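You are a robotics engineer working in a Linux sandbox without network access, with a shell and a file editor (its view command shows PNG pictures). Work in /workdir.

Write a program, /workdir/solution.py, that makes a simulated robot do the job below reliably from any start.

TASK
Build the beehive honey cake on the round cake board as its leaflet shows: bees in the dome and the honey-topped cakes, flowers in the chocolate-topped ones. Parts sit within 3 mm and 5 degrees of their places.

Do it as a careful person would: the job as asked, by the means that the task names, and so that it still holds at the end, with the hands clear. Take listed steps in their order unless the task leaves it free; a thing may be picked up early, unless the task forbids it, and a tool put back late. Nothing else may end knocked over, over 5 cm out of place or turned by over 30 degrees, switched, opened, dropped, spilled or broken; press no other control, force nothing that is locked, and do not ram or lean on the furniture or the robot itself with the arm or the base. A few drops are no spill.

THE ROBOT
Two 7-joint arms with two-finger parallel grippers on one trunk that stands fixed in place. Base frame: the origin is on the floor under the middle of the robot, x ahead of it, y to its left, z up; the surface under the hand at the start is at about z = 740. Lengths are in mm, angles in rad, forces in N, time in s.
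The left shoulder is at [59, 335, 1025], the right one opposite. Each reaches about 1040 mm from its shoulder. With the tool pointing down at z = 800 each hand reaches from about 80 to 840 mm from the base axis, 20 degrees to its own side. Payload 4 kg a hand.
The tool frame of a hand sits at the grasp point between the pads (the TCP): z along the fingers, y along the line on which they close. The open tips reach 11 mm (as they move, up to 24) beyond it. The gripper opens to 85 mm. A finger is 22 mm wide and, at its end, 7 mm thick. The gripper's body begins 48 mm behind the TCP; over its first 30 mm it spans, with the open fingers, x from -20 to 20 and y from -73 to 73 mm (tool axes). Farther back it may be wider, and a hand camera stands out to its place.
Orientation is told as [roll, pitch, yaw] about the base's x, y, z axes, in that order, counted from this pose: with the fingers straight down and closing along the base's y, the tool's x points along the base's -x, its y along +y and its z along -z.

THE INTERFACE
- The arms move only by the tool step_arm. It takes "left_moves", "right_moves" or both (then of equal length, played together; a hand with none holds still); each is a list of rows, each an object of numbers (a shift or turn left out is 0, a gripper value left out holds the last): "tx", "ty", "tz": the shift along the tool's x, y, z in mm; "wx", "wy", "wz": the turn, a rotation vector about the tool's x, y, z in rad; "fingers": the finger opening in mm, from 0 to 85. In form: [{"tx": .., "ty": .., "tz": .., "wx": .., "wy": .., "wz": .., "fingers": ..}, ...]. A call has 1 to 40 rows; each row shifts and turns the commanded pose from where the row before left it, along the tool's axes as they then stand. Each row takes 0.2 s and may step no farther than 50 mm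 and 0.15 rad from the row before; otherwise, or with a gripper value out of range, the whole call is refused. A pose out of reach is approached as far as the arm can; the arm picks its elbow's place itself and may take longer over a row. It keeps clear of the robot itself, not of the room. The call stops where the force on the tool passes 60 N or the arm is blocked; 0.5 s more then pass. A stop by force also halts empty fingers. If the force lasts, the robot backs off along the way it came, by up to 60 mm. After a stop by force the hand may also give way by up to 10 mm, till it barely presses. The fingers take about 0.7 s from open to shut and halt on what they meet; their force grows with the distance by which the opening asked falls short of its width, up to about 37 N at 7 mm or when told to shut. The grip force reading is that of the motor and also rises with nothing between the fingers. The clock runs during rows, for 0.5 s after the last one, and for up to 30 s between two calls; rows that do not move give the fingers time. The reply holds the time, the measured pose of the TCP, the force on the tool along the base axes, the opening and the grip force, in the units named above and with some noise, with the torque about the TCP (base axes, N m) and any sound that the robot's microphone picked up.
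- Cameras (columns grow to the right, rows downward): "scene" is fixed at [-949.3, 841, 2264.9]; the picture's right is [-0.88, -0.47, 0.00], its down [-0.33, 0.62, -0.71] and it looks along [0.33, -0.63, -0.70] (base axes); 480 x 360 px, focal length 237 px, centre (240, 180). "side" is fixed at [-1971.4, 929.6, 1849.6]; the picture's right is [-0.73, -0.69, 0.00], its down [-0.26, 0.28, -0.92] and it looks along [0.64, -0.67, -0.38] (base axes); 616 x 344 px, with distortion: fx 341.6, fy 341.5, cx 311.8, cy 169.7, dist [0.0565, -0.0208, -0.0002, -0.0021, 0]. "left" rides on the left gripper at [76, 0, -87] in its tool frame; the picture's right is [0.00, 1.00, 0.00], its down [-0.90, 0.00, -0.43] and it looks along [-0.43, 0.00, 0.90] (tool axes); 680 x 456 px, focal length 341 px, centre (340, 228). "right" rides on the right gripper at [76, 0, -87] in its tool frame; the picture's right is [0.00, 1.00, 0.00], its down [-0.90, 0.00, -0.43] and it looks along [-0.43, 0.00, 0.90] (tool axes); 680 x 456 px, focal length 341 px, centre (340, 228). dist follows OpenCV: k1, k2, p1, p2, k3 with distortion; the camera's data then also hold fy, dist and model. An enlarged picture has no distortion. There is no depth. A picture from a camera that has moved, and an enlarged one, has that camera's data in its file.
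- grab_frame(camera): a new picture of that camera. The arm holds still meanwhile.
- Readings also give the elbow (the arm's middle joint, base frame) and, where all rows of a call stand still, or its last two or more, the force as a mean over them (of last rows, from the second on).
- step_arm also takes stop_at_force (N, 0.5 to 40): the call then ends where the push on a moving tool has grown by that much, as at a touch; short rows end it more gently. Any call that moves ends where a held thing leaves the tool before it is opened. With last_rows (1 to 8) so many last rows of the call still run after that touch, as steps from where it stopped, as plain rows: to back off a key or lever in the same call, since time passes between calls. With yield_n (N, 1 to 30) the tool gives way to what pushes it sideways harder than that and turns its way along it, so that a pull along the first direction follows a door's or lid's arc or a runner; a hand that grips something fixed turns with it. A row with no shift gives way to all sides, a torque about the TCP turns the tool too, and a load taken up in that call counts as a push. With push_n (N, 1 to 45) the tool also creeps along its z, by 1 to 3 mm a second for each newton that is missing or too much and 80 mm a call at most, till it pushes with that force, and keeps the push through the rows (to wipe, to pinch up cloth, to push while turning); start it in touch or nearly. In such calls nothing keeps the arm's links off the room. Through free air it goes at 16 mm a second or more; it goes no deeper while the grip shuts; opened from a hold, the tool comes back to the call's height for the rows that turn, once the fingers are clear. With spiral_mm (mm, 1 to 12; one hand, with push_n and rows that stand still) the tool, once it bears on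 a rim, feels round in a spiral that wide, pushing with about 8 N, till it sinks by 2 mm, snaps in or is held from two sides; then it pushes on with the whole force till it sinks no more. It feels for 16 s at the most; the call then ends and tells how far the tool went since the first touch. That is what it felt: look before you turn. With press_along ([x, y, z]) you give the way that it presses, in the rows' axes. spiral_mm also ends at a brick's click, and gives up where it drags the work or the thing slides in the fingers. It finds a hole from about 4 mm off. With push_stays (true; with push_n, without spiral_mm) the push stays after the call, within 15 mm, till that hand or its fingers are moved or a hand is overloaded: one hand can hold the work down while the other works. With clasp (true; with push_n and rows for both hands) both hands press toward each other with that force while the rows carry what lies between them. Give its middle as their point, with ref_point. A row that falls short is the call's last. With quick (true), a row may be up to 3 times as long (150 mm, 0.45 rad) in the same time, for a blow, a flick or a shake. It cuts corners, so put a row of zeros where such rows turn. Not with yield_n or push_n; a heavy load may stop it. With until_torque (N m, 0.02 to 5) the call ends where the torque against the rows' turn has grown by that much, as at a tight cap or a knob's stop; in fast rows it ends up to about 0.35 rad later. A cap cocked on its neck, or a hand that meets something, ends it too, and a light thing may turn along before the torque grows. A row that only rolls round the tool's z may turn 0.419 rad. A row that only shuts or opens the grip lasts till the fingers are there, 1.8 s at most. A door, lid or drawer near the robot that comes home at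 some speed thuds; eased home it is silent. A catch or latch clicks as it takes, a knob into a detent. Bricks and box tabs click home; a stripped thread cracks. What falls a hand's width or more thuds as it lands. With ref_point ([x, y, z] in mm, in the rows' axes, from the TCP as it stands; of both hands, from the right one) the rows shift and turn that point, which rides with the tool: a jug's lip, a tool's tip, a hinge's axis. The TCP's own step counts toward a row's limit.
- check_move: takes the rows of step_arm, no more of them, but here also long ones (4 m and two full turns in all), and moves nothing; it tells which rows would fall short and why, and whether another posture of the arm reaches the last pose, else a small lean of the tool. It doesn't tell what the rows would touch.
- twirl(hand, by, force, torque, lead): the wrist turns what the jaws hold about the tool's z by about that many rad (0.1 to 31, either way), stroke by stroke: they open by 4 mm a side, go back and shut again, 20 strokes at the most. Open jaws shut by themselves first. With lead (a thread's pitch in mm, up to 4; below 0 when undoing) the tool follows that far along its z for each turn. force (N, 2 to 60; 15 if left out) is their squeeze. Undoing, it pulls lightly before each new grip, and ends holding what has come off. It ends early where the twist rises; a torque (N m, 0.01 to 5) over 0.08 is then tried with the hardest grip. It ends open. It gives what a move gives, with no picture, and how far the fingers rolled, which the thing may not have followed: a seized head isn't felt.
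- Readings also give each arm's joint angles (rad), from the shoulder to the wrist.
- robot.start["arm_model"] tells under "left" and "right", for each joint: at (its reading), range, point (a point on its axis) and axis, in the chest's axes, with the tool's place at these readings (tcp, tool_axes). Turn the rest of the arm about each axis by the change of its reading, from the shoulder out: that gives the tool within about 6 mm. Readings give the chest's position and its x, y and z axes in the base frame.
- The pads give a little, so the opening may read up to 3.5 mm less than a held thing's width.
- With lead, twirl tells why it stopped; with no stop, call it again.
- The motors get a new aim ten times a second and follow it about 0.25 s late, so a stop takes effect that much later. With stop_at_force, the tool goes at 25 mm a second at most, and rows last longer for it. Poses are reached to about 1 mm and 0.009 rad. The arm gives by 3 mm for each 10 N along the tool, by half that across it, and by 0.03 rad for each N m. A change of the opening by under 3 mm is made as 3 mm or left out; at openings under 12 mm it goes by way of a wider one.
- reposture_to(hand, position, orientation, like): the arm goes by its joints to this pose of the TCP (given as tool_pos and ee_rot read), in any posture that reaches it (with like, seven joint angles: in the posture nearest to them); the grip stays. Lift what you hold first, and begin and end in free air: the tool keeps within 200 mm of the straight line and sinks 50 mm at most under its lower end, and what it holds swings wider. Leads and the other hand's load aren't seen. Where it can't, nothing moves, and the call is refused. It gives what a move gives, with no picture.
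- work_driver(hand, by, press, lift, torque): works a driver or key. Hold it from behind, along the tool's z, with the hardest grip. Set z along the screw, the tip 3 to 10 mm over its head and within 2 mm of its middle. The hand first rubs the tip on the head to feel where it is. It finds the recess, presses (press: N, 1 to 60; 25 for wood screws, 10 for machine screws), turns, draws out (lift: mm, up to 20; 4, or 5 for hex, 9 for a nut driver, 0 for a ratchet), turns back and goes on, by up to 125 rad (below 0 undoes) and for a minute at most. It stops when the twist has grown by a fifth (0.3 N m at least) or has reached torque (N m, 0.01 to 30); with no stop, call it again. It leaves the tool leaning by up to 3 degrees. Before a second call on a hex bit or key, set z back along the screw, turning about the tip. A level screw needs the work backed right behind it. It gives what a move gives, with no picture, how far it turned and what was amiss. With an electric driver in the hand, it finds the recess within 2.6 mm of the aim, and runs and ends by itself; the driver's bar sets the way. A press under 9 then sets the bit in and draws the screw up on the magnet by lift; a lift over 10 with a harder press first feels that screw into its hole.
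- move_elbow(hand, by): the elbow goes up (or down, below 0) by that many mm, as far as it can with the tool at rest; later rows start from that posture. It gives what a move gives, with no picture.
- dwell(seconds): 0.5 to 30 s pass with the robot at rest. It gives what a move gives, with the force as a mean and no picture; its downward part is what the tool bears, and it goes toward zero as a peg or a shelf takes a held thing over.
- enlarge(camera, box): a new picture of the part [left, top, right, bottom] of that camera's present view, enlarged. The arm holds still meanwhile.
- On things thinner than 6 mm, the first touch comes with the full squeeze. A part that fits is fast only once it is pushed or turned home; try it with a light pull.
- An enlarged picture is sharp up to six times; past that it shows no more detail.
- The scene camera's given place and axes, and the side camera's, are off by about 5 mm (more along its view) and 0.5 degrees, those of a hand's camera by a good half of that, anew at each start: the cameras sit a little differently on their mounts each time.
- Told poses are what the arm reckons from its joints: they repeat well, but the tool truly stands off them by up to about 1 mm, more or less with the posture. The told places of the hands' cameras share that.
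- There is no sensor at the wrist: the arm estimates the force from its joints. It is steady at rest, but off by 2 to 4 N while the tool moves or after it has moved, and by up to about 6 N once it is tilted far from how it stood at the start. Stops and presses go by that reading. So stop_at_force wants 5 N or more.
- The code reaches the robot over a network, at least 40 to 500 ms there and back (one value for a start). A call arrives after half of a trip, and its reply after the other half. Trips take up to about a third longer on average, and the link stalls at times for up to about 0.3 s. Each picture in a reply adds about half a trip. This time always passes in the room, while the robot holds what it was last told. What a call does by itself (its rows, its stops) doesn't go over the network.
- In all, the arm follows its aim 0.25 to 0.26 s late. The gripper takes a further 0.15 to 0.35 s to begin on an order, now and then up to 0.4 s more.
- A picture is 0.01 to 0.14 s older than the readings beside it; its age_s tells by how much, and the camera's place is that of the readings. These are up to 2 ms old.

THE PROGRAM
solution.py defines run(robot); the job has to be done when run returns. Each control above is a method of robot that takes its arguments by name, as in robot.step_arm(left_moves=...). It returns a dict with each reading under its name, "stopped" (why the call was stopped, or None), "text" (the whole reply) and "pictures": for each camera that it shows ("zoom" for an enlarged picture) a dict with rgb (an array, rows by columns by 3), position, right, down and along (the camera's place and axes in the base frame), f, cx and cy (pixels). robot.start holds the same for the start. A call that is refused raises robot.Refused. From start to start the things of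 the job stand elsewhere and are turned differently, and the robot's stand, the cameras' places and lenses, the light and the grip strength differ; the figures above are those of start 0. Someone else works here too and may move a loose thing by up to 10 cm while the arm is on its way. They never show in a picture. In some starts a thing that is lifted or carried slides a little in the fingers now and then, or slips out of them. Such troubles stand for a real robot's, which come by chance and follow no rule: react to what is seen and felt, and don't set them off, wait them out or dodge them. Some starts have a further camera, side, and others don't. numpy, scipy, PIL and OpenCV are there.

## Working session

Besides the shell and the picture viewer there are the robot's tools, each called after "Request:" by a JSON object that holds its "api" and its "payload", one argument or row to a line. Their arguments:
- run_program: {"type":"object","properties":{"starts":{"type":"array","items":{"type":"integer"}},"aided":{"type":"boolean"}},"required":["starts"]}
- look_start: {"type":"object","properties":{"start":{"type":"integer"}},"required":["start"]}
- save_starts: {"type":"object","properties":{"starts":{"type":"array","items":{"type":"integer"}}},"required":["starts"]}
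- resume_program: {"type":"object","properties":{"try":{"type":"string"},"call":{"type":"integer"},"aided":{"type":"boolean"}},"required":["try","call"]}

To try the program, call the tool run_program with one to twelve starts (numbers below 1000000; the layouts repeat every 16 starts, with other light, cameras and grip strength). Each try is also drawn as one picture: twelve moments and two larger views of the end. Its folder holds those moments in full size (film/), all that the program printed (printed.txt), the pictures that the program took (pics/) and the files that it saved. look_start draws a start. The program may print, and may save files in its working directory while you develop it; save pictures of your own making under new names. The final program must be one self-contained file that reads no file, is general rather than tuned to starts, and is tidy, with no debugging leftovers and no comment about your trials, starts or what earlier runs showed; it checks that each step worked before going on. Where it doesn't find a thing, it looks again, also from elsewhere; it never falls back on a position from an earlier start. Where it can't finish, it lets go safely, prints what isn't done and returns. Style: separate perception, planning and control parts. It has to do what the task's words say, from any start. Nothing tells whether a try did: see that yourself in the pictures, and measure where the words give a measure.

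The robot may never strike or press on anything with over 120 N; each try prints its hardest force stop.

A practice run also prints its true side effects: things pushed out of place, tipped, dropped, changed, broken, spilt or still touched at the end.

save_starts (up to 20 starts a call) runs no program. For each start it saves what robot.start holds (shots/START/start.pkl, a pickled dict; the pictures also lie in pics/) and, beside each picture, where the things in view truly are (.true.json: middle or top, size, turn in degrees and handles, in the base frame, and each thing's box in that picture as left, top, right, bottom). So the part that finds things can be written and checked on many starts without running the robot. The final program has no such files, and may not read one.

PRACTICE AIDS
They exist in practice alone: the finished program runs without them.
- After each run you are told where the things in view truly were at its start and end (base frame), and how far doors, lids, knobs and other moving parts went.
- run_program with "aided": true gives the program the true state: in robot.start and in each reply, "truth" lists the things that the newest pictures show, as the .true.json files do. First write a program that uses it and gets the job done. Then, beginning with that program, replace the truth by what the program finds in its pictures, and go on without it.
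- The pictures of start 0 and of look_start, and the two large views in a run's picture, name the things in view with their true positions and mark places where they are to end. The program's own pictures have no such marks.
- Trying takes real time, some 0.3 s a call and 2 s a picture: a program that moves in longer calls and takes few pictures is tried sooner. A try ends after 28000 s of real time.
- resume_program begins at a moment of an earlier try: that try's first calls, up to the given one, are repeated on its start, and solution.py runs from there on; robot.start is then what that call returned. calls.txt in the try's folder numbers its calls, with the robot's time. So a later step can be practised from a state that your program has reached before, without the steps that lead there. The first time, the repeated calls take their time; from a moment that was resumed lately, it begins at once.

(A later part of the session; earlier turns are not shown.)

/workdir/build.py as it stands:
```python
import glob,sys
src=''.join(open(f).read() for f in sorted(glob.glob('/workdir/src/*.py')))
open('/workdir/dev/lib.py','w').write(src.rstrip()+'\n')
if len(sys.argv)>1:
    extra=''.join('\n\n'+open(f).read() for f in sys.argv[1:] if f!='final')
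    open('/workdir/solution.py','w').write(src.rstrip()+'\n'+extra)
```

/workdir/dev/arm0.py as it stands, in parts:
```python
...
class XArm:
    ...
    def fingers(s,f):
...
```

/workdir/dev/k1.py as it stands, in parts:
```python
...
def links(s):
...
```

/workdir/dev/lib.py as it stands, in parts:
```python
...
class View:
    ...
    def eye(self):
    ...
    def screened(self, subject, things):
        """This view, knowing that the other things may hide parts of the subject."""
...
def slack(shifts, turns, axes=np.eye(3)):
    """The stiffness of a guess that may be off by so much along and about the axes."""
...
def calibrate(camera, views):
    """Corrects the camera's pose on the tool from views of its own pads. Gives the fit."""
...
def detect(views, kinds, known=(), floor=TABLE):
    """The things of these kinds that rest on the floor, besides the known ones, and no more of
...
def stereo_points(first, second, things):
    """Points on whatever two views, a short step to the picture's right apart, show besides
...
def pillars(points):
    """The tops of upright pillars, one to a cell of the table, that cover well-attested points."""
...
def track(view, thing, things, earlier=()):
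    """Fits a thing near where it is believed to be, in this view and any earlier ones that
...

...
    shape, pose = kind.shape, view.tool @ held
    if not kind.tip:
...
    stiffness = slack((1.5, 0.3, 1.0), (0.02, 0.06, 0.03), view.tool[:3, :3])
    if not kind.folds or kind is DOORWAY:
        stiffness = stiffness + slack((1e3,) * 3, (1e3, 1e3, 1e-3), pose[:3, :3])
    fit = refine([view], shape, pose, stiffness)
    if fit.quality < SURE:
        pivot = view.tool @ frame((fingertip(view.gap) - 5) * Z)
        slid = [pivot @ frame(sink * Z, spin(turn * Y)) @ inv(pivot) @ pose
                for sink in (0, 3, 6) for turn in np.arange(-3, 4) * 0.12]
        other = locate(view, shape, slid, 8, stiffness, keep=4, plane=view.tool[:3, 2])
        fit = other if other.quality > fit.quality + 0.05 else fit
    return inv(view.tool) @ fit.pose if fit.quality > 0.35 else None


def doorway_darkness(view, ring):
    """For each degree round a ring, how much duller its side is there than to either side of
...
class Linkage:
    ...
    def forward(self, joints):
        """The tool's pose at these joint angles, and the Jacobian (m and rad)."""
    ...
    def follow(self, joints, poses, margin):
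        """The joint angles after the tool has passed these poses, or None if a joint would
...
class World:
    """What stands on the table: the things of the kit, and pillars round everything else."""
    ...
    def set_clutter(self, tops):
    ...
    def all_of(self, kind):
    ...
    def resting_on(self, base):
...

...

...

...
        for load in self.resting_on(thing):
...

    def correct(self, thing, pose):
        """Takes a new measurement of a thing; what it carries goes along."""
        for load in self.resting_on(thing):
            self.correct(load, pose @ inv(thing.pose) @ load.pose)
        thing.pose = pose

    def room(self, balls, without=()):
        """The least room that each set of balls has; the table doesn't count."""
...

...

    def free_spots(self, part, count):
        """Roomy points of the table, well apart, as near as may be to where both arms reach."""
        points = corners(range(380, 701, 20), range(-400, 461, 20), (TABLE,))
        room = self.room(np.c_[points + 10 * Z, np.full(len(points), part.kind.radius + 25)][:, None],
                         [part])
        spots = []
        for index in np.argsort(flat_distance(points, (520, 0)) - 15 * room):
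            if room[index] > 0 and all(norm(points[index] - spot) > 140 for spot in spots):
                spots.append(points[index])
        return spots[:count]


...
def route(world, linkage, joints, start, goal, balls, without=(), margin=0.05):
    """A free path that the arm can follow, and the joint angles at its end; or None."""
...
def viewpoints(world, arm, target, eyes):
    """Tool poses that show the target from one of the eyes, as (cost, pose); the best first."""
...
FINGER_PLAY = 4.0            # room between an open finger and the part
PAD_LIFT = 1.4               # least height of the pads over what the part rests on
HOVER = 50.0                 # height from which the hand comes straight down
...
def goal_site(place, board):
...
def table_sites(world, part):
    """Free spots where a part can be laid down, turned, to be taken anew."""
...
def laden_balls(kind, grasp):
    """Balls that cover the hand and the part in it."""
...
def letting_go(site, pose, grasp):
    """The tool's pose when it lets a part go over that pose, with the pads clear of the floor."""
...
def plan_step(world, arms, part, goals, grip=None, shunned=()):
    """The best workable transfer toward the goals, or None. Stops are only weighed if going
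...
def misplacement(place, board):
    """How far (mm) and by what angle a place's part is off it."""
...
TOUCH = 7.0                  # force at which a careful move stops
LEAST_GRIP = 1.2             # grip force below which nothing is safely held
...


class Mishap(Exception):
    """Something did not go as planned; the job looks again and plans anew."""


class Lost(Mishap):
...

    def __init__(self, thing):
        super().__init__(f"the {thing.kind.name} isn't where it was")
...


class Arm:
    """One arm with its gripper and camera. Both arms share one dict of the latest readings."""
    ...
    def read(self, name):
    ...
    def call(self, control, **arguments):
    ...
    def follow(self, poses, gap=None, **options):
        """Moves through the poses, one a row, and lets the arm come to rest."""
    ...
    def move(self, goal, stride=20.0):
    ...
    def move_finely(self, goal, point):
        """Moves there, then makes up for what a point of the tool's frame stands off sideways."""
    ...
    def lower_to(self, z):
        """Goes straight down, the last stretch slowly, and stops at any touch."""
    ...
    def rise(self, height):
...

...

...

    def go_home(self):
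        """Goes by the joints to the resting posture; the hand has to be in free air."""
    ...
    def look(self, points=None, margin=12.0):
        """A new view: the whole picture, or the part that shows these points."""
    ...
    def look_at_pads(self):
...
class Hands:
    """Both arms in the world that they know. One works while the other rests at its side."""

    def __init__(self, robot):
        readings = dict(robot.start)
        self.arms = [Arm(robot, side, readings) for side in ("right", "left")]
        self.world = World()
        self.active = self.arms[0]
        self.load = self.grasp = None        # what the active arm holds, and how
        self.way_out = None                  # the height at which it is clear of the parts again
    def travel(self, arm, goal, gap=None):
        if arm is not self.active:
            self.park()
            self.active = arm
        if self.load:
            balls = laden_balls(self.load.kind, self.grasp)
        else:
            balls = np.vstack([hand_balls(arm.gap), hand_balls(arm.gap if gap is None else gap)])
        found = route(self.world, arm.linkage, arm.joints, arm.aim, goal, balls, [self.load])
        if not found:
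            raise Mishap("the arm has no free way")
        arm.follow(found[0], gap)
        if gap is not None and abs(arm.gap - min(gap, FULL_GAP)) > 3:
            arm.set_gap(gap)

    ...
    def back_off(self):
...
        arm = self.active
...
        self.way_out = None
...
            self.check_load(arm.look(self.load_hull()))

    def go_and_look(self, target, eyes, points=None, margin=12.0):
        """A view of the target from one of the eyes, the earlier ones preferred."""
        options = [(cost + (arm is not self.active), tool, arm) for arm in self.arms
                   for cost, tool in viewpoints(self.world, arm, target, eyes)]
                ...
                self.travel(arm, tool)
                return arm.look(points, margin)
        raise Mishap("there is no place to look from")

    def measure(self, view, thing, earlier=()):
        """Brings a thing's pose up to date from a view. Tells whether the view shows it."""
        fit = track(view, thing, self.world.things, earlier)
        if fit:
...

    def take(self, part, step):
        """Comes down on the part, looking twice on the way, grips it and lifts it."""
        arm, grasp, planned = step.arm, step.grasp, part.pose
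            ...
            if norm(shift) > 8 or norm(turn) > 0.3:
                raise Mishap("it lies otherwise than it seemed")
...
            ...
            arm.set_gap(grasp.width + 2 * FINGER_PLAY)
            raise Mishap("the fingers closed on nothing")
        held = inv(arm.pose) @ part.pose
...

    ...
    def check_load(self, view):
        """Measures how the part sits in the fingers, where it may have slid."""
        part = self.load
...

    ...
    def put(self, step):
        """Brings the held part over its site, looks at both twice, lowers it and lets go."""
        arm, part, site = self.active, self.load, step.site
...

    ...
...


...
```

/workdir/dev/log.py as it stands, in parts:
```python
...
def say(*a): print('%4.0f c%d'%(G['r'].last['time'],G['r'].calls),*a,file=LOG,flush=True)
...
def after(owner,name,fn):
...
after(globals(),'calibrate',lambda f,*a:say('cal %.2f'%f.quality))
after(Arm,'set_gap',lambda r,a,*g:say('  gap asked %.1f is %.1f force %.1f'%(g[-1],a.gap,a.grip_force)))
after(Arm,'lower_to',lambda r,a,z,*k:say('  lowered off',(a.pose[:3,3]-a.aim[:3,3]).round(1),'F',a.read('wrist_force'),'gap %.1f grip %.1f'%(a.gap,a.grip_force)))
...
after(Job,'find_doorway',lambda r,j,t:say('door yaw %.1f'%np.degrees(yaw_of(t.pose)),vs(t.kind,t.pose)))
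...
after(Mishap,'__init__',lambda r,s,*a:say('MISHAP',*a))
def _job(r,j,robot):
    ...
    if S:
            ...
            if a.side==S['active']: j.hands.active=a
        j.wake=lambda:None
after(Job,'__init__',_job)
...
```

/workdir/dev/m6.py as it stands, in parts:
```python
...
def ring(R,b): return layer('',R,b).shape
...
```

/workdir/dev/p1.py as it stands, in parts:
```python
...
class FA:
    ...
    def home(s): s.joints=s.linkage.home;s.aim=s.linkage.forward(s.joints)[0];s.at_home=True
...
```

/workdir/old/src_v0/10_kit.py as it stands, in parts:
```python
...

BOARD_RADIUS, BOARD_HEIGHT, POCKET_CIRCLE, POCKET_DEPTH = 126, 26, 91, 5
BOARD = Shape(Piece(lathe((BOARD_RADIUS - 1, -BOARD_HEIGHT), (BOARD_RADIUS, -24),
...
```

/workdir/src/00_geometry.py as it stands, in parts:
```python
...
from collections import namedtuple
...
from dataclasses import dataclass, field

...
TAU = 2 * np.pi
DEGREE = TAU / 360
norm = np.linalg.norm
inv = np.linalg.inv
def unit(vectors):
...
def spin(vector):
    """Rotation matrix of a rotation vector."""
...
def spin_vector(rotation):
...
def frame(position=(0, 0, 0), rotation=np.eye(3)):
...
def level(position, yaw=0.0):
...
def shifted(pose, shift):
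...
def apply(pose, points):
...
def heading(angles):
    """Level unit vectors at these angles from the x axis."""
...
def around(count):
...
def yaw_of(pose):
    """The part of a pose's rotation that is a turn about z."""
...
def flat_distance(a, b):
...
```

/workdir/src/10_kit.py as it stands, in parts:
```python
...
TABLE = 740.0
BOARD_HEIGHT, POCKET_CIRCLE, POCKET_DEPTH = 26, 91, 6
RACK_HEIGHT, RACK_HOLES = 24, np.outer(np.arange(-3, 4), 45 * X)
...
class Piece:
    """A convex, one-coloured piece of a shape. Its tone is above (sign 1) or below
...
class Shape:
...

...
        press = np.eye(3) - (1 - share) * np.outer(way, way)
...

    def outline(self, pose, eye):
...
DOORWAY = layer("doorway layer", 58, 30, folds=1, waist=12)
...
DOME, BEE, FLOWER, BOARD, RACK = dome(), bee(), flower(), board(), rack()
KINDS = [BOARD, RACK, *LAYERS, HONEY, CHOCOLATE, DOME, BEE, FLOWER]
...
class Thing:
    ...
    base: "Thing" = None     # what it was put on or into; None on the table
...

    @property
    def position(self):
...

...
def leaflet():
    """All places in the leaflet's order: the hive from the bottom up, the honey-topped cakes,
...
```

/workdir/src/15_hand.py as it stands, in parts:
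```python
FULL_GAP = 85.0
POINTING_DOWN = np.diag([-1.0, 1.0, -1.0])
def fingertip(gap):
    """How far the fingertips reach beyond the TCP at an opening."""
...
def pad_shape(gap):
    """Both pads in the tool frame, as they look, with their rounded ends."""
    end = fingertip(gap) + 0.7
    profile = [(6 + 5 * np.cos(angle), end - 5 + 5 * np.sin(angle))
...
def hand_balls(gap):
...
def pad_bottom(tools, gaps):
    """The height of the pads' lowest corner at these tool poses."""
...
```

```bash
cd /workdir; git init -q 2>/dev/null; printf 'runs\nshots\nview\nstart0\n__pycache__\n' > .gitignore; git add -A >/dev/null 2>&1; git -c user.name=me -c user.email=me@x commit -qm draft 2>&1 | tail -1
python3 - <<'EOF'
import re
def sub(f,a,b):
    s=open(f).read();assert s.count(a)==1,(f,a,s.count(a));open(f,'w').write(s.replace(a,b))
sub('src/10_kit.py','''    def squashed(self, way, share):
        """The shape pressed to a share of its width along a level direction."""
        press = np.eye(3) - (1 - share) * np.outer(way, way)
        return Shape(*(Piece(piece.vertices @ press, piece.tone, piece.sign, piece.samples)
                       for piece in self.pieces))
''','''    def squashed(self, tool, share):
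        """The shape pressed to a share of its width by a hand at that pose in its frame."""
        way, middle = unit(tool[:3, 1] * (1, 1, 0)), tool[:3, 3]
        press = np.eye(3) - (1 - share) * np.outer(way, way)
        return Shape(*(Piece((piece.vertices - middle) @ press + middle,
                             piece.tone, piece.sign, piece.samples) for piece in self.pieces))
''')
sub('src/10_kit.py','26, 91, 5','26, 91, 6')
sub('src/10_kit.py','''    studied: bool = False    # whether it was seen from close by since it last moved
''','''    studied: bool = False    # whether its doorway was seen since it last moved
    lost: bool = False       # whether it has to be searched for
''')
sub('src/15_hand.py','fingertip(gap) + 1.5','fingertip(gap) + 0.7')
sub('src/27_track.py','''def track_held(view, kind, held):
    """The pose in the tool frame of a part last known at that pose, or None if it is gone."""
    shape, pose = kind.shape, view.tool @ held
    if not kind.tip and kind.radius < 40:
        shape = shape.squashed(held[1, :3], min(1.0, view.gap / 2 / kind.radius))
''','''def track_held(view, kind, held, width):
    """The pose in the tool frame of a part last known at that pose and gripped across that
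    width, or None if it isn't seen there."""
    shape, pose = kind.shape, view.tool @ held
    if not kind.tip:
        shape = shape.squashed(inv(held), min(1.0, view.gap / width))
''')
sub('src/40_control.py','''    """Something did not go as planned; the job looks again and plans anew."""
''','''    """Something did not go as planned; the job looks again and plans anew."""


class Lost(Mishap):
    """A thing isn't where it was believed to be, and is marked to be searched for."""

    def __init__(self, thing):
        super().__init__(f"the {thing.kind.name} isn't where it was")
        thing.lost = True
''')
sub('src/40_control.py','''    def set_gap(self, gap):
        self.call("step_arm", **{f"{self.side}_moves": [{"fingers": float(min(gap, FULL_GAP))}]})

    def grip(self, width, squeeze):
        """Closes gently on a part of that width; once more if the grip is too slack."""
        for gap in (width - squeeze, width - squeeze - 3):
            self.set_gap(gap)
            if self.grip_force > LEAST_GRIP:
                return
        raise Mishap("the fingers closed on nothing")
''','''    def set_gap(self, *gaps):
        rows = [{"fingers": float(min(gap, FULL_GAP))} for gap in gaps]
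        self.call("step_arm", **{f"{self.side}_moves": rows})

    def grip(self, gap):
        """Closes to that opening in short steps, and by one more if the grip is slack.
        Tells whether something is held."""
        self.set_gap(*(gap + FINGER_STEP * np.arange(2, -1, -1)))
        if self.grip_force < LEAST_GRIP:
            self.set_gap(gap - FINGER_STEP)
        return self.grip_force > LEAST_GRIP
''')
sub('src/40_control.py','''LEAST_GRIP = 1.2             # grip force below which nothing is safely held
''','''LEAST_GRIP = 1.2             # grip force below which nothing is safely held
FINGER_STEP = 3.05           # the least change of the opening that the fingers make
''')
EOF
cat > src/44_hands.py <<'EOF'
class Hands:
    """Both arms in the world that they know. One works while the other rests at its side."""

    def __init__(self, robot):
        readings = dict(robot.start)
        self.arms = [Arm(robot, side, readings) for side in ("right", "left")]
        self.world = World()
        self.active = self.arms[0]
        self.load = self.grasp = None        # what the active arm holds, and how
        self.way_out = None                  # the height at which it is clear of the parts again

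    def travel(self, arm, goal, gap=None):
        if arm is not self.active:
            self.park()
            self.active = arm
        if self.load:
            balls = laden_balls(self.load.kind, self.grasp)
        else:
            balls = np.vstack([hand_balls(arm.gap), hand_balls(arm.gap if gap is None else gap)])
        found = route(self.world, arm.linkage, arm.joints, arm.aim, goal, balls, [self.load])
        if not found:
            raise Mishap("the arm has no free way")
        arm.follow(found[0], gap)
        if gap is not None and abs(arm.gap - min(gap, FULL_GAP)) > 3:
            arm.set_gap(gap)

    def park(self):
        arm = self.active
        if not arm.at_home:
            try:
                self.travel(arm, arm.home)
            except Mishap:
                back = unit(arm.home[:3, 3] - arm.aim[:3, 3]) * (100, 100, 0)
                arm.move(shifted(arm.aim, back + (arm.home[2, 3] - arm.aim[2, 3]) * Z))
        arm.go_home()

    def back_off(self):
        """Comes straight up from among the parts, and notices a load that is gone."""
        arm = self.active
        if self.way_out is not None and self.way_out > arm.aim[2, 3] + 8:
            arm.rise(self.way_out - arm.aim[2, 3])
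        self.way_out = None
        if self.load and arm.grip_force < LEAST_GRIP / 2:
            self.check_load(arm.look(self.load_hull()))

    def go_and_look(self, target, eyes, points=None, margin=12.0):
        """A view of the target from one of the eyes, the earlier ones preferred."""
        options = [(cost + (arm is not self.active), tool, arm) for arm in self.arms
                   for cost, tool in viewpoints(self.world, arm, target, eyes)]
        for _, tool, arm in sorted(options, key=lambda option: option[0]):
            if route(self.world, arm.linkage, arm.joints, arm.aim, tool, hand_balls(arm.gap)):
                self.travel(arm, tool)
                return arm.look(points, margin)
        raise Mishap("there is no place to look from")

    def measure(self, view, thing, earlier=()):
        """Brings a thing's pose up to date from a view. Tells whether the view shows it."""
        fit = track(view, thing, self.world.things, earlier)
        if fit:
            self.world.correct(thing, fit.pose)
        return fit is not None

    def take(self, part, step):
        """Comes down on the part, looking twice on the way, grips it and lifts it."""
        arm, grasp, planned = step.arm, step.grasp, part.pose
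        tool, views = planned @ grasp.tool, []
        self.travel(arm, shifted(tool, HOVER * Z), grasp.width + 2 * FINGER_PLAY)
        self.way_out = arm.aim[2, 3]
        clear = part.hull[:, 2].max() + 6 - pad_bottom(tool, grasp.width)
        for _ in range(2):
            view = arm.look(part.hull, 16)
            if not self.measure(view, part, views):
                raise Lost(part)
            views.append(view.screened(part, self.world.things))
            shift, turn = part.position - planned[:3, 3], spin_vector(part.pose @ inv(planned))
            if norm(shift) > 8 or norm(turn) > 0.3:
                raise Mishap("it lies otherwise than it seemed")
            tool = frame(planned[:3, 3] + shift * (1, 1, 0),
                         spin(turn * Z) @ planned[:3, :3]) @ grasp.tool
            if len(views) == 1 or norm(tool[:2, 3] - arm.aim[:2, 3]) > 0.4:
                arm.move(shifted(tool, clear * Z), 12)
        arm.lower_to(tool[2, 3])
        if not arm.grip(grasp.width - (1.5 if part.kind.tip else 4.5)):
            arm.set_gap(grasp.width + 2 * FINGER_PLAY)
            raise Mishap("the fingers closed on nothing")
        held = inv(arm.pose) @ part.pose
        held[1, 3] = (inv(tool) @ part.pose)[1, 3]
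        self.load, self.grasp = part, grasp._replace(tool=inv(held))
        part.base, part.studied = None, False
        self.back_off()

    def load_hull(self):
        return apply(self.active.pose @ inv(self.grasp.tool), self.load.kind.shape.hull.vertices)

    def check_load(self, view):
        """Measures how the part sits in the fingers, where it may have slid."""
        part = self.load
        held = track_held(view, part.kind, inv(self.grasp.tool), self.grasp.width)
        if held is None:
            if self.active.grip_force > LEAST_GRIP / 2:
                self.lay_down()
            else:
                self.let_go()
            raise Lost(part)
        part.pose, self.grasp = view.tool @ held, self.grasp._replace(tool=inv(held))

    def let_go(self):
        self.load.pose, self.load = self.active.pose @ inv(self.grasp.tool), None
        self.active.set_gap(self.grasp.width + 2 * FINGER_PLAY)

    def put(self, step):
        """Brings the held part over its site, looks at both twice, lowers it and lets go."""
        arm, part, site = self.active, self.load, step.site
        anchor, kind = site.anchor, part.kind
        planned = anchor.pose if anchor else np.eye(4)

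        def target():
            moved = anchor.pose @ inv(planned) if anchor else np.eye(4)
            turn = yaw_of(moved) if anchor and anchor.kind is BOARD else 0.0
            return frame(apply(moved, step.pose[:3, 3]), spin(turn * Z) @ step.pose[:3, :3])

        self.travel(arm, shifted(letting_go(site, target(), self.grasp), HOVER * Z))
        self.way_out, views = arm.aim[2, 3], []
        for _ in range(2):
            view = arm.look(np.vstack([self.load_hull(), *([anchor.hull] if anchor else [])]), 8)
            self.check_load(view)
            if anchor and not self.measure(view, anchor, views) and not views:
                raise Lost(anchor)
            views.append(view.screened(anchor or part, map(copy.copy, self.world.besides(anchor))))
            pose = target()
            poised = shifted(pose @ self.grasp.tool, (max(kind.tip - kind.seat, POCKET_DEPTH) + 4) * Z)
            if len(views) == 1:
                arm.move(poised, 12)
        arm.move_finely(poised, apply(inv(self.grasp.tool), -kind.tip * Z))
        arm.lower_to(letting_go(site, pose, self.grasp)[2, 3])
        self.let_go()
        part.pose, part.base = pose, site.base
        self.back_off()
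        if not self.measure(arm.look(part.hull, 16), part):
            raise Lost(part)

    def lay_down(self):
        """Lays the held part on a free spot of the table, however it sits in the fingers."""
        arm, part, hull = self.active, self.load, self.load_hull()
        lowest = min(hull[:, 2].min(), pad_bottom(arm.pose, arm.gap)) - PAD_LIFT
        tools = [shifted(arm.aim, spot - (*hull.mean(0)[:2], lowest))
                 for spot in self.world.free_spots(part, 6)]
        for tool in sorted(tools, key=arm.linkage.strain):
            with suppress(Mishap):
                self.travel(arm, shifted(tool, HOVER * Z))
                break
        self.way_out, part.lost = arm.aim[2, 3], True
        with suppress(Mishap):
            arm.lower_to(tools[0][2, 3])
        self.let_go()
        self.back_off()


EOF
cat > src/50_job.py <<'EOF'
# ======================================================================================
# The job
# ======================================================================================

AIMED_AT = 1.8, 3.5 * DEGREE         # a part that was just put farther off than this is set again
TOLERATED = 2.7, 4.5 * DEGREE        # the task's tolerance, less that of a measurement
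ATTEMPTS, ROUNDS = 14, 3

# Stations of the survey: rows of (x, z, forward lean), and each arm's y.
SURVEY_ROWS = (440, 1030, 0), (640, 1150, 0.7), (610, 1030, 0.12), (740, 1030, 0.55)
SURVEY_COLUMNS = {"right": (-400, -80), "left": (470, 170)}
SURVEY_SHIFTS = (0, 0, 0), (-30, -60, 20), (-30, 60, 20)


class Job:
    def __init__(self, robot):
        self.hands, self.places = Hands(robot), leaflet()
        self.world, self.survey_shifts = self.hands.world, itertools.cycle(SURVEY_SHIFTS)

    @property
    def board(self):
        return next(iter(self.world.all_of(BOARD)), None)

    def wake(self):
        """Sends the arms to their sides, and measures where their cameras sit."""
        for arm in self.hands.arms:
            views = arm.look_at_pads()
            with suppress(Mishap):
                arm.go_home()
            calibrate(arm.camera, views + arm.look_at_pads())

    def survey(self):
        """Looks the whole table over, in pairs of pictures, for what is missing of the kit and
        for what is in the way. Each survey looks from other places than the one before."""
        pairs, world, shift = [], self.world, next(self.survey_shifts)
        for arm in self.hands.arms:
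            for row, (x, z, lean) in enumerate(SURVEY_ROWS):
                turn = spin(-lean * Y) @ spin(TAU / 2 * Z) @ POINTING_DOWN
                for y in SURVEY_COLUMNS[arm.side][::(-1) ** row]:
                    with suppress(Mishap):
                        self.hands.travel(arm, frame(np.add((x, y, z), shift), turn), 0)
                        first = arm.look()
                        arm.move(shifted(arm.aim, 40 * Y), 41)
                        pairs.append((first, arm.look()))
        world.things += detect([view for view, _ in pairs if view.tool[2, 3] < 1100], KINDS,
                               world.things)
        if pairs:
            world.set_clutter(pillars(np.vstack([stereo_points(*pair, world.things)
                                                 for pair in pairs])))

    def search(self, thing):
        """Finds a lost thing again: from where the hand is, then from above round where it was.
        If it is nowhere near, it is forgotten."""
        others, last = self.world.besides(thing), np.r_[thing.position[:2], TABLE]
        for offset in [None, 0 * X, *(110 * heading(around(4)))]:
            if offset is not None:
                with suppress(Mishap):
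                    self.hands.go_and_look(last + offset, [last + offset + (-back, 0, 300)
                                                           for back in (0, 100, 200)])
            view = self.hands.active.look()
            for base in [None] if thing.kind is BOARD else [None, self.board]:
                for found in detect([view], [thing.kind], [other for other in others if other is not base],
                                    TABLE if base is None else base.top[2]):
                    self.world.correct(thing, found.pose)
                    thing.base, thing.studied, thing.lost = base, False, False
                    return
        self.world.forget(thing)

    def find_doorway(self, ring):
        """Looks at the ring's side from one way after another, to learn how it is turned.
        A doorway that no view shows is taken to be in the part that was not seen."""
        unseen, bearing = np.ones(360), yaw_of(ring.pose) - TAU / 4
        for _ in range(5):
            eyes = [ring.position + out * heading(bearing + aside) + up * Z
                    for aside in (0, 0.35, -0.35, 0.7, -0.7) for out, up in ((190, 190), (150, 170))]
            view = self.hands.go_and_look(ring.position, eyes, ring.hull)
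            if not self.hands.measure(view, ring):
                raise Lost(ring)
            darkness = doorway_darkness(view.screened(ring, self.world.things), ring)
            unseen[np.isfinite(darkness)] = 0
            best = np.argmax(np.nan_to_num(darkness))
            ring.studied = darkness[best] > 0.4 and np.isfinite(darkness[[best - 2, best - 358]]).all()
            if not darkness[best] > 0.25:
                best = np.argmax(sum(np.roll(unseen, step) * (90 - abs(step)) for step in range(-45, 46)))
            bearing = best * DEGREE
            if ring.studied:
                break
        ring.pose = ring.pose @ level(0 * Z, bearing + TAU / 4 - yaw_of(ring.pose))

    def is_filled(self, place, limits=TOLERATED):
        part = place.part
        return (part in self.world.things and not part.lost
                and part.base is (place.below.part if place.below else self.board)
                and part.base is not None and (part.studied or part.kind is not DOORWAY)
                and np.less(misplacement(place, self.board), limits).all())

    def recover(self):
        """Gets the hand clear, and finds whatever is lost."""
        self.hands.back_off()
        if self.hands.load and any(thing.lost for thing in self.world.things):
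            self.hands.lay_down()
        for thing in list(self.world.things):
            if thing.lost and thing in self.world.things:
                self.search(thing)

    def bring(self, part, goals, done):
        """Moves a part toward the goal sites, transfer by transfer, until it is seen to be done."""
        hands, shunned = self.hands, []
        for _ in range(ATTEMPTS):
            step = None
            try:
                self.recover()
                if part not in self.world.things or not goals():
                    return False
                if part.kind is DOORWAY and not part.studied and not hands.load:
                    self.find_doorway(part)
                if not hands.load and done():
                    return True
                grip = (hands.active, hands.grasp) if hands.load else None
                step = plan_step(self.world, hands.arms, part, goals(), grip, shunned)
                if step:
                    if not hands.load:
                        hands.take(part, step)
                    hands.put(step)
                elif hands.load:
                    hands.lay_down()
                elif not hands.active.at_home:
                    hands.park()
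                else:
                    return False
            except Mishap as mishap:
                print(f"{part.kind.name}: {mishap}")
                if step and not isinstance(mishap, Lost):
                    shunned.append(step.grasp)
        self.free_hand()
        return False

    def set_aside(self, part):
        """Lays a part on a free spot of the table, after whatever rests on it."""
        start = part.position
        return (all(self.set_aside(load) for load in self.world.resting_on(part))
                and self.bring(part, lambda: [site for site in table_sites(self.world, part)
                                              if flat_distance(site.poses[0][:3, 3], start) > 80],
                               lambda: part.base is None and flat_distance(part.position, start) > 60))

    def fill(self, place):
        """Brings a part to the place: any that is free, and if need be after moving loose
        parts out of the way. Tells whether one is seen to sit there."""
        def goals():
            ready = self.board and (not place.below or self.is_filled(place.below))
            return [goal_site(place, self.board)] if ready else []

        def bring():
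            return self.bring(place.part, goals, lambda: self.is_filled(place, AIMED_AT))

        world = self.world
        taken = [other.part for other in self.places if self.is_filled(other)]
        parts = [part for part in world.all_of(place.kind) if part not in taken]
        parts.sort(key=lambda part: (part is not place.part, -world.room_around(part)))
        for place.part in parts:
            if (all(self.set_aside(load) for load in world.resting_on(place.part)) and bring()
                    or self.is_filled(place)):
                return True
        return bool(parts) and any(self.set_aside(other) and bring()
                                   for other in world.loose_near(place.part))

    def inspect(self):
        """Looks at the board and at each thing on it once more."""
        hands, board = self.hands, self.board
        for stack in ([place.part for place in self.places
                       if self.is_filled(place) and flat_distance(place.point, foot.point) < 1]
                      for foot in self.places if not foot.below):
            if stack:
                top = stack[-1].top
                eyes = [top + (-back, 0, up) for up in (170, 220) for back in (0, 60, 120)]
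                if not hands.measure(hands.go_and_look(top, eyes), board):
                    raise Lost(board)
                wide = hands.active.look(np.vstack([part.hull for part in stack]))
                for part in stack:
                    view = hands.active.look(part.hull) if part.kind.tip and len(stack) > 2 else wide
                    part.lost = not hands.measure(view, part)

    def free_hand(self):
        with suppress(Mishap):
            self.hands.back_off()
            if self.hands.load:
                self.hands.lay_down()

    def open_places(self):
        return [place for place in self.places if not self.is_filled(place)]

    def build(self):
        """Fills the places in their order, then checks them all; what is amiss is done again."""
        self.wake()
        for _ in range(ROUNDS):
            for place in self.places:
                for _ in SURVEY_SHIFTS:
                    if any(len(self.world.all_of(kind)) < kind.count for kind in (BOARD, place.kind)):
                        self.survey()
                if not self.is_filled(place) and not self.fill(place):
                    break
            else:
                with suppress(Mishap):
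                    self.inspect()
                    if not self.open_places():
                        return

    def finish(self):
        """Lets go, takes the hands away and tells what isn't done."""
        self.free_hand()
        with suppress(Mishap):
            self.hands.park()
        for place in self.open_places():
            print(f"Not done: a {place.kind.name} is not in its place.")


def run(robot):
    job = Job(robot)
    try:
        job.build()
    finally:
        job.finish()
EOF
python3 - <<'EOF'
def sub(f,a,b):
    s=open(f).read();assert s.count(a)==1,(f,a,s.count(a));open(f,'w').write(s.replace(a,b))
sub('/workdir/src/00_geometry.py','from dataclasses','from contextlib import suppress\nfrom dataclasses')
sub('/workdir/src/32_world.py','''    def correct(self, thing, pose):''','''    def besides(self, thing):
        return [other for other in self.things if other is not thing]

    def loose_near(self, part):
        """The parts on the table that may be in a hand's way to this one, the nearest first."""
        apart = {other: flat_distance(other.position, part.position) - other.kind.radius
                 for other in self.besides(part) if other.kind not in (BOARD, RACK) and not other.base}
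        return sorted((other for other in apart if apart[other] < 90 + part.kind.radius), key=apart.get)

    def forget(self, thing):
        for load in self.resting_on(thing):
            self.forget(load)
        self.things.remove(thing)

    def correct(self, thing, pose):''')
sub('/workdir/src/32_world.py','''    def free_spots(self''','''    def room_around(self, part):
        return self.room(np.r_[part.position, 20][None], [part])

    def free_spots(self''')
s=open('/workdir/dev/log.py').read()
s=s.replace("lambda r,a,g:say('  gap asked %.1f is %.1f force %.1f'%(g,a.gap,a.grip_force))","lambda r,a,*g:say('  gap asked %.1f is %.1f force %.1f'%(g[-1],a.gap,a.grip_force))")
s=s.replace("after(globals(),'misplacement',lambda r,p,b:say('CHECK',p.kind.name,'%.1f mm %.1f deg'%(r[0],np.degrees(r[1]))))",
"""def mis(j,p):
    if p.part not in j.world.things or not j.board: return '-'
    r=misplacement(p,j.board);return '%.1f/%.1f'%(r[0],np.degrees(r[1]))
after(Job,'is_filled',lambda r,j,p,*l:l and p.part.base and say('CHECK',p.kind.name,mis(j,p),r))
after(Job,'inspect',lambda r,j:say('INSPECT',*[mis(j,p)+'' if j.is_filled(p) else '!'+mis(j,p) for p in j.places]))
after(Job,'fill',lambda r,j,p:say('FILL',j.places.index(p),p.kind.name,r))
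after(Hands,'lay_down',lambda r,h:say('LAID DOWN'))""")
s=s.replace("j.wake=lambda:None;j.survey=lambda:delattr(j,'survey')","j.wake=lambda:None")
open('/workdir/dev/log.py','w').write(s)
EOF
python3 build.py dev/rec.py dev/log.py; python3 -m pyflakes dev/lib.py 2>&1 | head; cat dev/p1.py
```

```text
bash: line 165: git: command not found
python3.13: No module named pyflakes
# offline dry run of the planner on recorded worlds
from dev.s4 import *
from dev.k1 import links
class FA:
    def __init__(s,side,l): s.side=side;s.linkage=l;s.home()
    def home(s): s.joints=s.linkage.home;s.aim=s.linkage.forward(s.joints)[0];s.at_home=True
def desc(T): return 'lean %2.0f az %4.0f cam%s'%(np.degrees(np.arccos(-T[2,2].round(6))),np.degrees(np.arctan2(T[1,2],T[0,2])) if T[2,2]>-.999 else np.degrees(np.arctan2(T[1,0],T[0,0])),'^' if T[2,0]>.05 else 'v' if T[2,0]<-.05 else '-')
def dry(run,verbose=0):
    W=world_of(run);d,L=links(0);arms=[FA(h,L[h]) for h in L];board=W.all_of(BOARD)[0];P=leaflet();n=0;T0=time.time();out=[]
    for pl in P:
        free=[t for t in W.all_of(pl.kind) if not any(p.part is t for p in P)]
        if not free: continue
        part=pl.part=free[0];txt=[];c0=None;p0=part.position.round()[:2]
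        for k in range(5):
            t0=time.time();g=goal_site(pl,board);st=plan_step(W,arms,part,[g])
            if not st: txt.append('NO PLAN');c0=99;break
            a=st.arm;n+=1;c0=st.cost if c0 is None else c0
            for o in arms:
                if o is not a: o.home()
            A,B=part.pose@st.grasp.tool,letting_go(st.site,st.pose,st.grasp)
            txt.append('%s %.1f w%.0f %s rm%.0f > %s %s drop %.0f (%.0fs)'%(a.side[0],st.cost,st.grasp.width,desc(A),W.room(placed(A,hand_balls(st.grasp.width+8)),[part,part.base]),'goal' if st.site is g else 'hold' if st.site.base else 'table',desc(B),B[2,3]-(st.pose@st.grasp.tool)[2,3],time.time()-t0))
            for T,bl in((A,hand_balls(st.grasp.width+8)),(B,laden_balls(part.kind,st.grasp))):
                r=route(W,a.linkage,a.joints,a.aim,shifted(T,HOVER*Z),bl,[part]);a.joints=r[1];a.aim=r[0][-1];a.at_home=False
            part.pose=st.pose;part.base=st.site.base
            if st.site is g: break
        if c0>(8 if pl.kind is BEE else 2.5) or verbose: out.append('  %s %s '%(pl.kind.name[:9],p0)+' | '.join(txt))
    print(run,'transfers',n,'cpu %.0f'%(time.time()-T0));print('\n'.join(out))
if __name__=='__main__':
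    for r in sys.argv[1:]: dry(r,os.environ.get('V'))
```

```bash
cd /workdir; rm .gitignore; cat > dev/sub.py <<'EOF'
import glob
def sub(f,a,b):
    f,=glob.glob(f'/workdir/src/{f}*') if f[0].isdigit() else ['/workdir/'+f]
    s=open(f).read();assert s.count(a)==1,(f,a,s.count(a));open(f,'w').write(s.replace(a,b))
def between(f,a,z,b):
    f,=glob.glob(f'/workdir/src/{f}*') if f[0].isdigit() else ['/workdir/'+f]
    s=open(f).read();assert s.count(a)==1,(f,a,s.count(a));i=s.index(a);j=s.index(z,i+1) if z else len(s);open(f,'w').write(s[:i]+b+s[j:])
EOF
python3 - <<'EOF'
from dev.sub import *
between('44','        tools = [shifted(arm.aim, spot','        self.let_go()\n        self.back_off()\n\n','''        hovers = [shifted(arm.aim, spot - (*hull.mean(0)[:2], lowest - HOVER))
                  for spot in self.world.free_spots(part, 6)]
        down = arm.aim[2, 3] + TABLE - lowest
        for hover in sorted(hovers, key=arm.linkage.strain):
            with suppress(Mishap):
                self.travel(arm, hover)
                break
        self.way_out, part.lost = arm.aim[2, 3], True
        with suppress(Mishap):
            arm.lower_to(down)
''')
EOF
python3 build.py dev/rec.py dev/log.py; python3 -c "import solution"; rm -f log.txt; mkdir -p bak; cp -r src bak/src_a
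```

```text
(no output)
```

Request:
{"api": "run_program", "payload": {
  "starts": [2,0],
  "aided": true
}}

```text
start 2: the program ran to its end; ended at 275 s after 141 calls; force stops 0; side effects: none; picture: runs/012_start2/film.png
truly, at the start (base frame, mm): round cake board middle [619.0, 47.0, 753.0], turned -89.0 degrees; doorway cake layer middle [463.0, 438.0, 748.0], turned -132.0 degrees; widest plain cake layer middle [640.0, 268.0, 748.0], turned -177.0 degrees; wide cake layer middle [804.0, 395.0, 748.0], turned 60.0 degrees; medium cake layer middle [507.0, 274.0, 748.0], turned -174.0 degrees; narrow cake layer middle [743.0, -218.0, 748.0], turned 2.0 degrees; solid cake layer middle [663.0, -350.0, 748.0], turned -6.0 degrees; glazed cake dome middle [575.0, -467.0, 751.0], turned -152.0 degrees; honey-topped comb cake middle [796.0, -318.0, 756.0], turned 45.0 degrees; chocolate-topped comb cake middle [398.0, 44.0, 756.0], turned 35.0 degrees; honey-topped comb cake middle [655.0, -220.0, 756.0], turned -63.0 degrees; chocolate-topped comb cake middle [402.0, -414.0, 756.0], turned 67.0 degrees; honey-topped comb cake middle [704.0, -123.0, 756.0], turned -88.0 degrees; chocolate-topped comb cake middle [594.0, -139.0, 756.0], turned -170.0 degrees; sugar bee middle [430.0, -254.0, 747.0], turned 63.0 degrees; sugar flower middle [384.0, -177.0, 756.0], turned 16.0 degrees
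truly, at the end (base frame, mm): round cake board middle [619.0, 47.0, 753.0], turned -89.0 degrees; doorway cake layer middle [463.0, 438.0, 748.0], turned -132.0 degrees; widest plain cake layer middle [640.0, 268.0, 748.0], turned -177.0 degrees; wide cake layer middle [804.0, 395.0, 748.0], turned 60.0 degrees; medium cake layer middle [379.0, -80.0, 748.0], turned -174.0 degrees; narrow cake layer middle [743.0, -218.0, 748.0], turned 2.0 degrees; solid cake layer middle [663.0, -350.0, 748.0], turned -6.0 degrees; glazed cake dome middle [575.0, -467.0, 751.0], turned -152.0 degrees; honey-topped comb cake middle [796.0, -318.0, 756.0], turned 45.0 degrees; chocolate-topped comb cake middle [398.0, 44.0, 756.0], turned 35.0 degrees; honey-topped comb cake middle [655.0, -220.0, 756.0], turned -63.0 degrees; chocolate-topped comb cake middle [402.0, -414.0, 756.0], turned 67.0 degrees; honey-topped comb cake middle [704.0, -123.0, 756.0], turned -88.0 degrees; chocolate-topped comb cake middle [594.0, -139.0, 756.0], turned -170.0 degrees; sugar bee middle [430.0, -254.0, 747.0], turned 63.0 degrees; sugar flower middle [384.0, -177.0, 756.0], turned 16.0 degrees
Not done: a doorway layer is not in its place.
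Not done: a widest plain layer is not in its place.
Not done: a wide layer is not in its place.
Not done: a medium layer is not in its place.
Not done: a narrow layer is not in its place.
Not done: a solid layer is not in its place.
Not done: a dome is not in its place.
Not done: a honey-topped cake is not in its place.
Not done: a honey-topped cake is not in its place.
Not done: a honey-topped cake is not in its place.
Not done: a chocolate-topped cake is not in its place.
Not done: a chocolate-topped cake is not in its place.
Not done: a chocolate-topped cake is not in its place.
Not done: a sugar bee is not in its place.
Not done: a sugar bee is not in its place.
Not done: a sugar bee is not in its place.
Not done: a sugar bee is not in its place.
Not done: a sugar flower is not in its place.
Not done: a sugar flower is not in its place.
Not done: a sugar flower is not in its place.

start 0: the program ran to its end; ended at 211 s after 103 calls; force stops 0; side effects: none; picture: runs/012_start0/film.png
truly, at the start (base frame, mm): round cake board middle [653.0, 95.0, 753.0], turned -89.0 degrees; doorway cake layer middle [458.0, 364.0, 748.0], turned 85.0 degrees; widest plain cake layer middle [754.0, 300.0, 748.0], turned -91.0 degrees; wide cake layer middle [845.0, 448.0, 748.0], turned 9.0 degrees; medium cake layer middle [611.0, 476.0, 748.0], turned 119.0 degrees; solid cake layer middle [865.0, -184.0, 748.0], turned -74.0 degrees; glazed cake dome middle [718.0, -277.0, 751.0], turned -153.0 degrees; honey-topped comb cake middle [614.0, -96.0, 756.0], turned 132.0 degrees; chocolate-topped comb cake middle [762.0, -102.0, 756.0], turned 165.0 degrees; honey-topped comb cake middle [949.0, -159.0, 756.0], turned 13.0 degrees; chocolate-topped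 comb cake middle [405.0, -113.0, 756.0], turned 88.0 degrees; honey-topped comb cake middle [335.0, -245.0, 756.0], turned -17.0 degrees; chocolate-topped comb cake middle [623.0, -249.0, 756.0], turned -124.0 degrees; sugar bee middle [682.0, -129.0, 747.0], turned -154.0 degrees; sugar flower middle [617.0, -425.0, 756.0], turned -166.0 degrees; sugar bee middle [632.0, -383.0, 747.0], turned -91.0 degrees
truly, at the end (base frame, mm): round cake board middle [653.0, 95.0, 753.0], turned -89.0 degrees; doorway cake layer middle [458.0, 364.0, 748.0], turned 85.0 degrees; widest plain cake layer middle [754.0, 300.0, 748.0], turned -91.0 degrees; wide cake layer middle [845.0, 448.0, 748.0], turned 9.0 degrees; medium cake layer middle [377.0, 20.0, 748.0], turned 94.0 degrees; narrow cake layer middle [788.0, -430.0, 748.0], turned 140.0 degrees; solid cake layer middle [865.0, -184.0, 748.0], turned -74.0 degrees; honey-topped comb cake middle [614.0, -96.0, 756.0], turned 132.0 degrees; chocolate-topped comb cake middle [762.0, -102.0, 756.0], turned 165.0 degrees; honey-topped comb cake middle [949.0, -159.0, 756.0], turned 13.0 degrees; chocolate-topped comb cake middle [405.0, -113.0, 756.0], turned 88.0 degrees; honey-topped comb cake middle [335.0, -245.0, 756.0], turned -17.0 degrees; chocolate-topped comb cake middle [623.0, -249.0, 756.0], turned -124.0 degrees; sugar bee middle [632.0, -383.0, 747.0], turned -91.0 degrees; sugar flower middle [467.0, -95.0, 756.0], turned -105.0 degrees; star die middle [355.0, -528.0, 763.0], turned -90.0 degrees
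Not done: a doorway layer is not in its place.
Not done: a widest plain layer is not in its place.
Not done: a wide layer is not in its place.
Not done: a medium layer is not in its place.
Not done: a narrow layer is not in its place.
Not done: a solid layer is not in its place.
Not done: a dome is not in its place.
Not done: a honey-topped cake is not in its place.
Not done: a honey-topped cake is not in its place.
Not done: a honey-topped cake is not in its place.
Not done: a chocolate-topped cake is not in its place.
Not done: a chocolate-topped cake is not in its place.
Not done: a chocolate-topped cake is not in its place.
Not done: a sugar bee is not in its place.
Not done: a sugar bee is not in its place.
Not done: a sugar bee is not in its place.
Not done: a sugar bee is not in its place.
Not done: a sugar flower is not in its place.
Not done: a sugar flower is not in its place.
Not done: a sugar flower is not in its place.
```

```bash
cd /workdir; cut -c1-150 runs/012_start0/log.txt | head -24
```

```text
  11 c7 cal 0.84
  22 c12 cal 0.78
 121 c77 detect p40 14s ('missing', [])
 148 c80   p42 doorway l [458.79 364.71 739.8 ] yaw 0.0 tilt 0.1 q 1.00 seen 0.99 d [0.7 0.5 0.2]  ERR [ 0.8  0.7 -0.2] true yaw 85.0 tilt 0 foot 740.
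 159 c83   p43 doorway l [457.91 364.17 739.57] yaw 0.0 tilt 0.0 q 0.98 seen 0.99 d [-0.9 -0.5 -0.2]  ERR [-0.1  0.2 -0.4] true yaw 85.0 tilt 0 foot 7
 159 c83 door yaw 86.0 ERR [-0.1  0.2 -0.4] true yaw 85.0 tilt 0 foot 740.0
 159 c83 PLAN doorway layer [458. 364. 740.] 2s None
 166 c84 PLAN doorway layer [458. 364. 740.] 2s None
 166 c84 PLAN medium layer [611. 476. 740.] 1s left cost 0.2 w28.5 lean 0 az 15 cam- > goal lean 0 az -8 cam-
 173 c86   p44 medium la [610.85 476.15 739.13] yaw -0.0 tilt 0.1 q 1.00 seen 0.86 d [-0.1 -0.2 -0.5]  ERR [-0.1  0.1 -0.9] true yaw 119.0 tilt 0 foot
 176 c88   p45 medium la [610.5  476.29 739.13] yaw -0.0 tilt 0.3 q 1.00 seen 0.85 d [-0.3  0.1 -0. ]  ERR [-0.5  0.3 -0.9] true yaw 119.0 tilt 0 foot
 179 c89   lowered off [ 0.6  3.  -0.7] F [ 0.4  1.8 -0.9] gap 36.8 grip 0.0
 181 c90   gap asked 24.0 is 25.3 force 7.6
 188 c93   p46 held d [ 5.6 -0.1 -4.9] turn [0.3 2.3 0. ] ERR [3.6 0.5 4.2] true yaw 94.0 tilt 0 foot 789.0
 191 c95   p47 held d [-0.8 -0.1 -0.2] turn [ 1.5  0.8 -0. ] ERR [3.2 0.5 4.2] true yaw 94.0 tilt 2 foot 741.0
 196 c98   fine off [ 0.   0.  -0.4] bias [-2.6 -0.9  2.2] F [-1.7  2.4 -1.1]
 198 c99   lowered off [ 3.5  1.3 -1. ] F [-1.8  2.1  3.4] gap 24.3 grip 3.3
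 200 c100   gap asked 36.5 is 36.0 force 0.1
 202 c102   p48 medium la [377.56  20.27 739.63] yaw -22.5 tilt 0.1 q 1.00 seen 0.88 d [-2.4  0.3 -0.4]  ERR [ 0.6  0.3 -0.4] true yaw 94.0 tilt 0 foo
 202 c102 PLAN doorway layer [458. 364. 740.] 2s None
 210 c103 PLAN doorway layer [458. 364. 740.] 2s None
 210 c103 FILL 0 doorway layer False
 210 c103 PLAN doorway layer [458. 364. 740.] 2s None
 210 c103 FILL 0 doorway layer False
```

```bash
cd /workdir; python3 - <<'EOF'
from dev.v import *
for i in (2,4,44):
    d=ld(i,'012_start0');print(i,d['r'].get('text','')[:900],'\n')
EOF
sed -n '4,6p;84,88p' runs/012_start0/calls.txt | cut -c1-260; python3 - <<'EOF'
from dev.k1 import *
d,L=links(0)
for h in L: T=L[h].forward(L[h].home)[0];print(T[:3,3],Rotation.from_matrix(T[:3,:3]@POINTING_DOWN).as_euler('xyz').round(4).tolist())
EOF
```

```text
2 time: 0.0
left_tool_pos: [505.8, 199.6, 999.8]
left_ee_rot: [0.0, 0.0, 0.002]
left_wrist_force: [0.0, 0.0, 0.0]
left_torque: [0.0, 0.0, 0.0]
left_finger_gap: 85.1
left_grip_force: 0.1
left_joint angles: [-0.232, 0.541, -0.838, 1.471, 0.407, 1.309, 2.501]
left_elbow: [265.1, 386.0, 1388.1]
right_tool_pos: [507.0, -196.6, 989.0]
right_ee_rot: [0.002, -0.002, 0.0]
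right_wrist_force: [0.0, 0.0, 0.0]
right_torque: [0.0, 0.0, 0.0]
right_finger_gap: 85.1
right_grip_force: 0.2
right_joint angles: [-0.243, 0.567, -0.871, 1.489, 0.442, 1.29, 2.468]
right_elbow: [272.9, -391.0, 1382.0]
chest position: [-0.0, -0.0, 1024.8]
chest axes: [[1.0, 0.0, 0.0], [0.0, 1.0, 0.0], [0.0, 0.0, 1.0]] 

4 time: 11.0
left_tool_pos: [505.7, 199.6, 999.8]
left_ee_rot: [0.0, 0.0, 0.002]
left_wrist_force: [-0.5, 1.4, 0.6]
left_torque: [-0.17, -0.06, -0.04]
left_finger_gap: 85.1
left_grip_force: 0.1
left_joint angles: [-0.232, 0.541, -0.838, 1.471, 0.407, 1.309, 2.501]
left_elbow: [265.1, 386.0, 1388.1]
right_tool_pos: [342.7, -542.6, 1049.2]
right_ee_rot: [0.002, 0.003, 2.494]
right_wrist_force: [0.8, 1.5, 1.2]
right_torque: [-0.26, 0.3, -0.05]
right_finger_gap: 85.1
right_grip_force: 0.0
right_joint angles: [-0.628, 0.119, 0.023, 1.723, -0.002, 1.299, 0.003]
right_elbow: [97.0, -364.1, 1442.9]
chest position: [-0.0, -0.0, 1024.8]
chest axes: [[1.0, 0.0, 0.0], [0.0, 1.0, 0.0], [0.0, 0.0, 1.0]] 

44 time: 173.0
left_tool_pos: [619.7, 449.6, 814.4]
left_ee_rot: [-0.007, 0.002, -2.875]
left_wrist_force: [-3.8, 4.0, -1.6]
left_mean force: [-2.18, 2.88, -1.79]
left_torque: [-0.73, -0.69, 0.02]
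left_finger_gap: 36.8
left_grip_force: 0.1
left_joint angles: [-0.346, 0.866, -0.26, 1.33, 0.248, 0.977, -0.234]
left_elbow: [358.1, 444.2, 1299.1]
right_tool_pos: [341.9, -543.7, 1050.0]
right_ee_rot: [-0.005, -0.002, 2.487]
right_wrist_force: [0.0, 0.2, 0.2]
right_mean force: [0.02, 0.22, 0.04]
right_torque: [-0.11, 0.08, -0.09]
right_finger_gap: 0.0
right_grip_force: 29.9
right_joint angles: [-0.824, 0.129, -0.192, 1.712, 0.021, 1.304, -0.026]
right_elbow: [92.0, -372.9, 1442.0]
left joints allow a turn about the tool's z of: [3.84, -3.665]
chest position: [-0.0, -0.0, 1024.8]
chest axes: [[1.0, 0.0, 0.0], [0.0, 1.0, 0.0], [0.0, 0.0, 1.0]] 

4 2.5 s enlarge
5 11.0 s reposture_to
6 11.4 s enlarge
84 166.1 s step_arm
85 173.0 s step_arm
86 173.4 s enlarge
87 175.6 s step_arm
88 176.0 s enlarge
[ 342.41  543.06 1049.44] [-0.0, 0.0017, -2.4914]
[ 342.44 -543.07 1049.45] [0.0, 0.0014, 2.4915]
```

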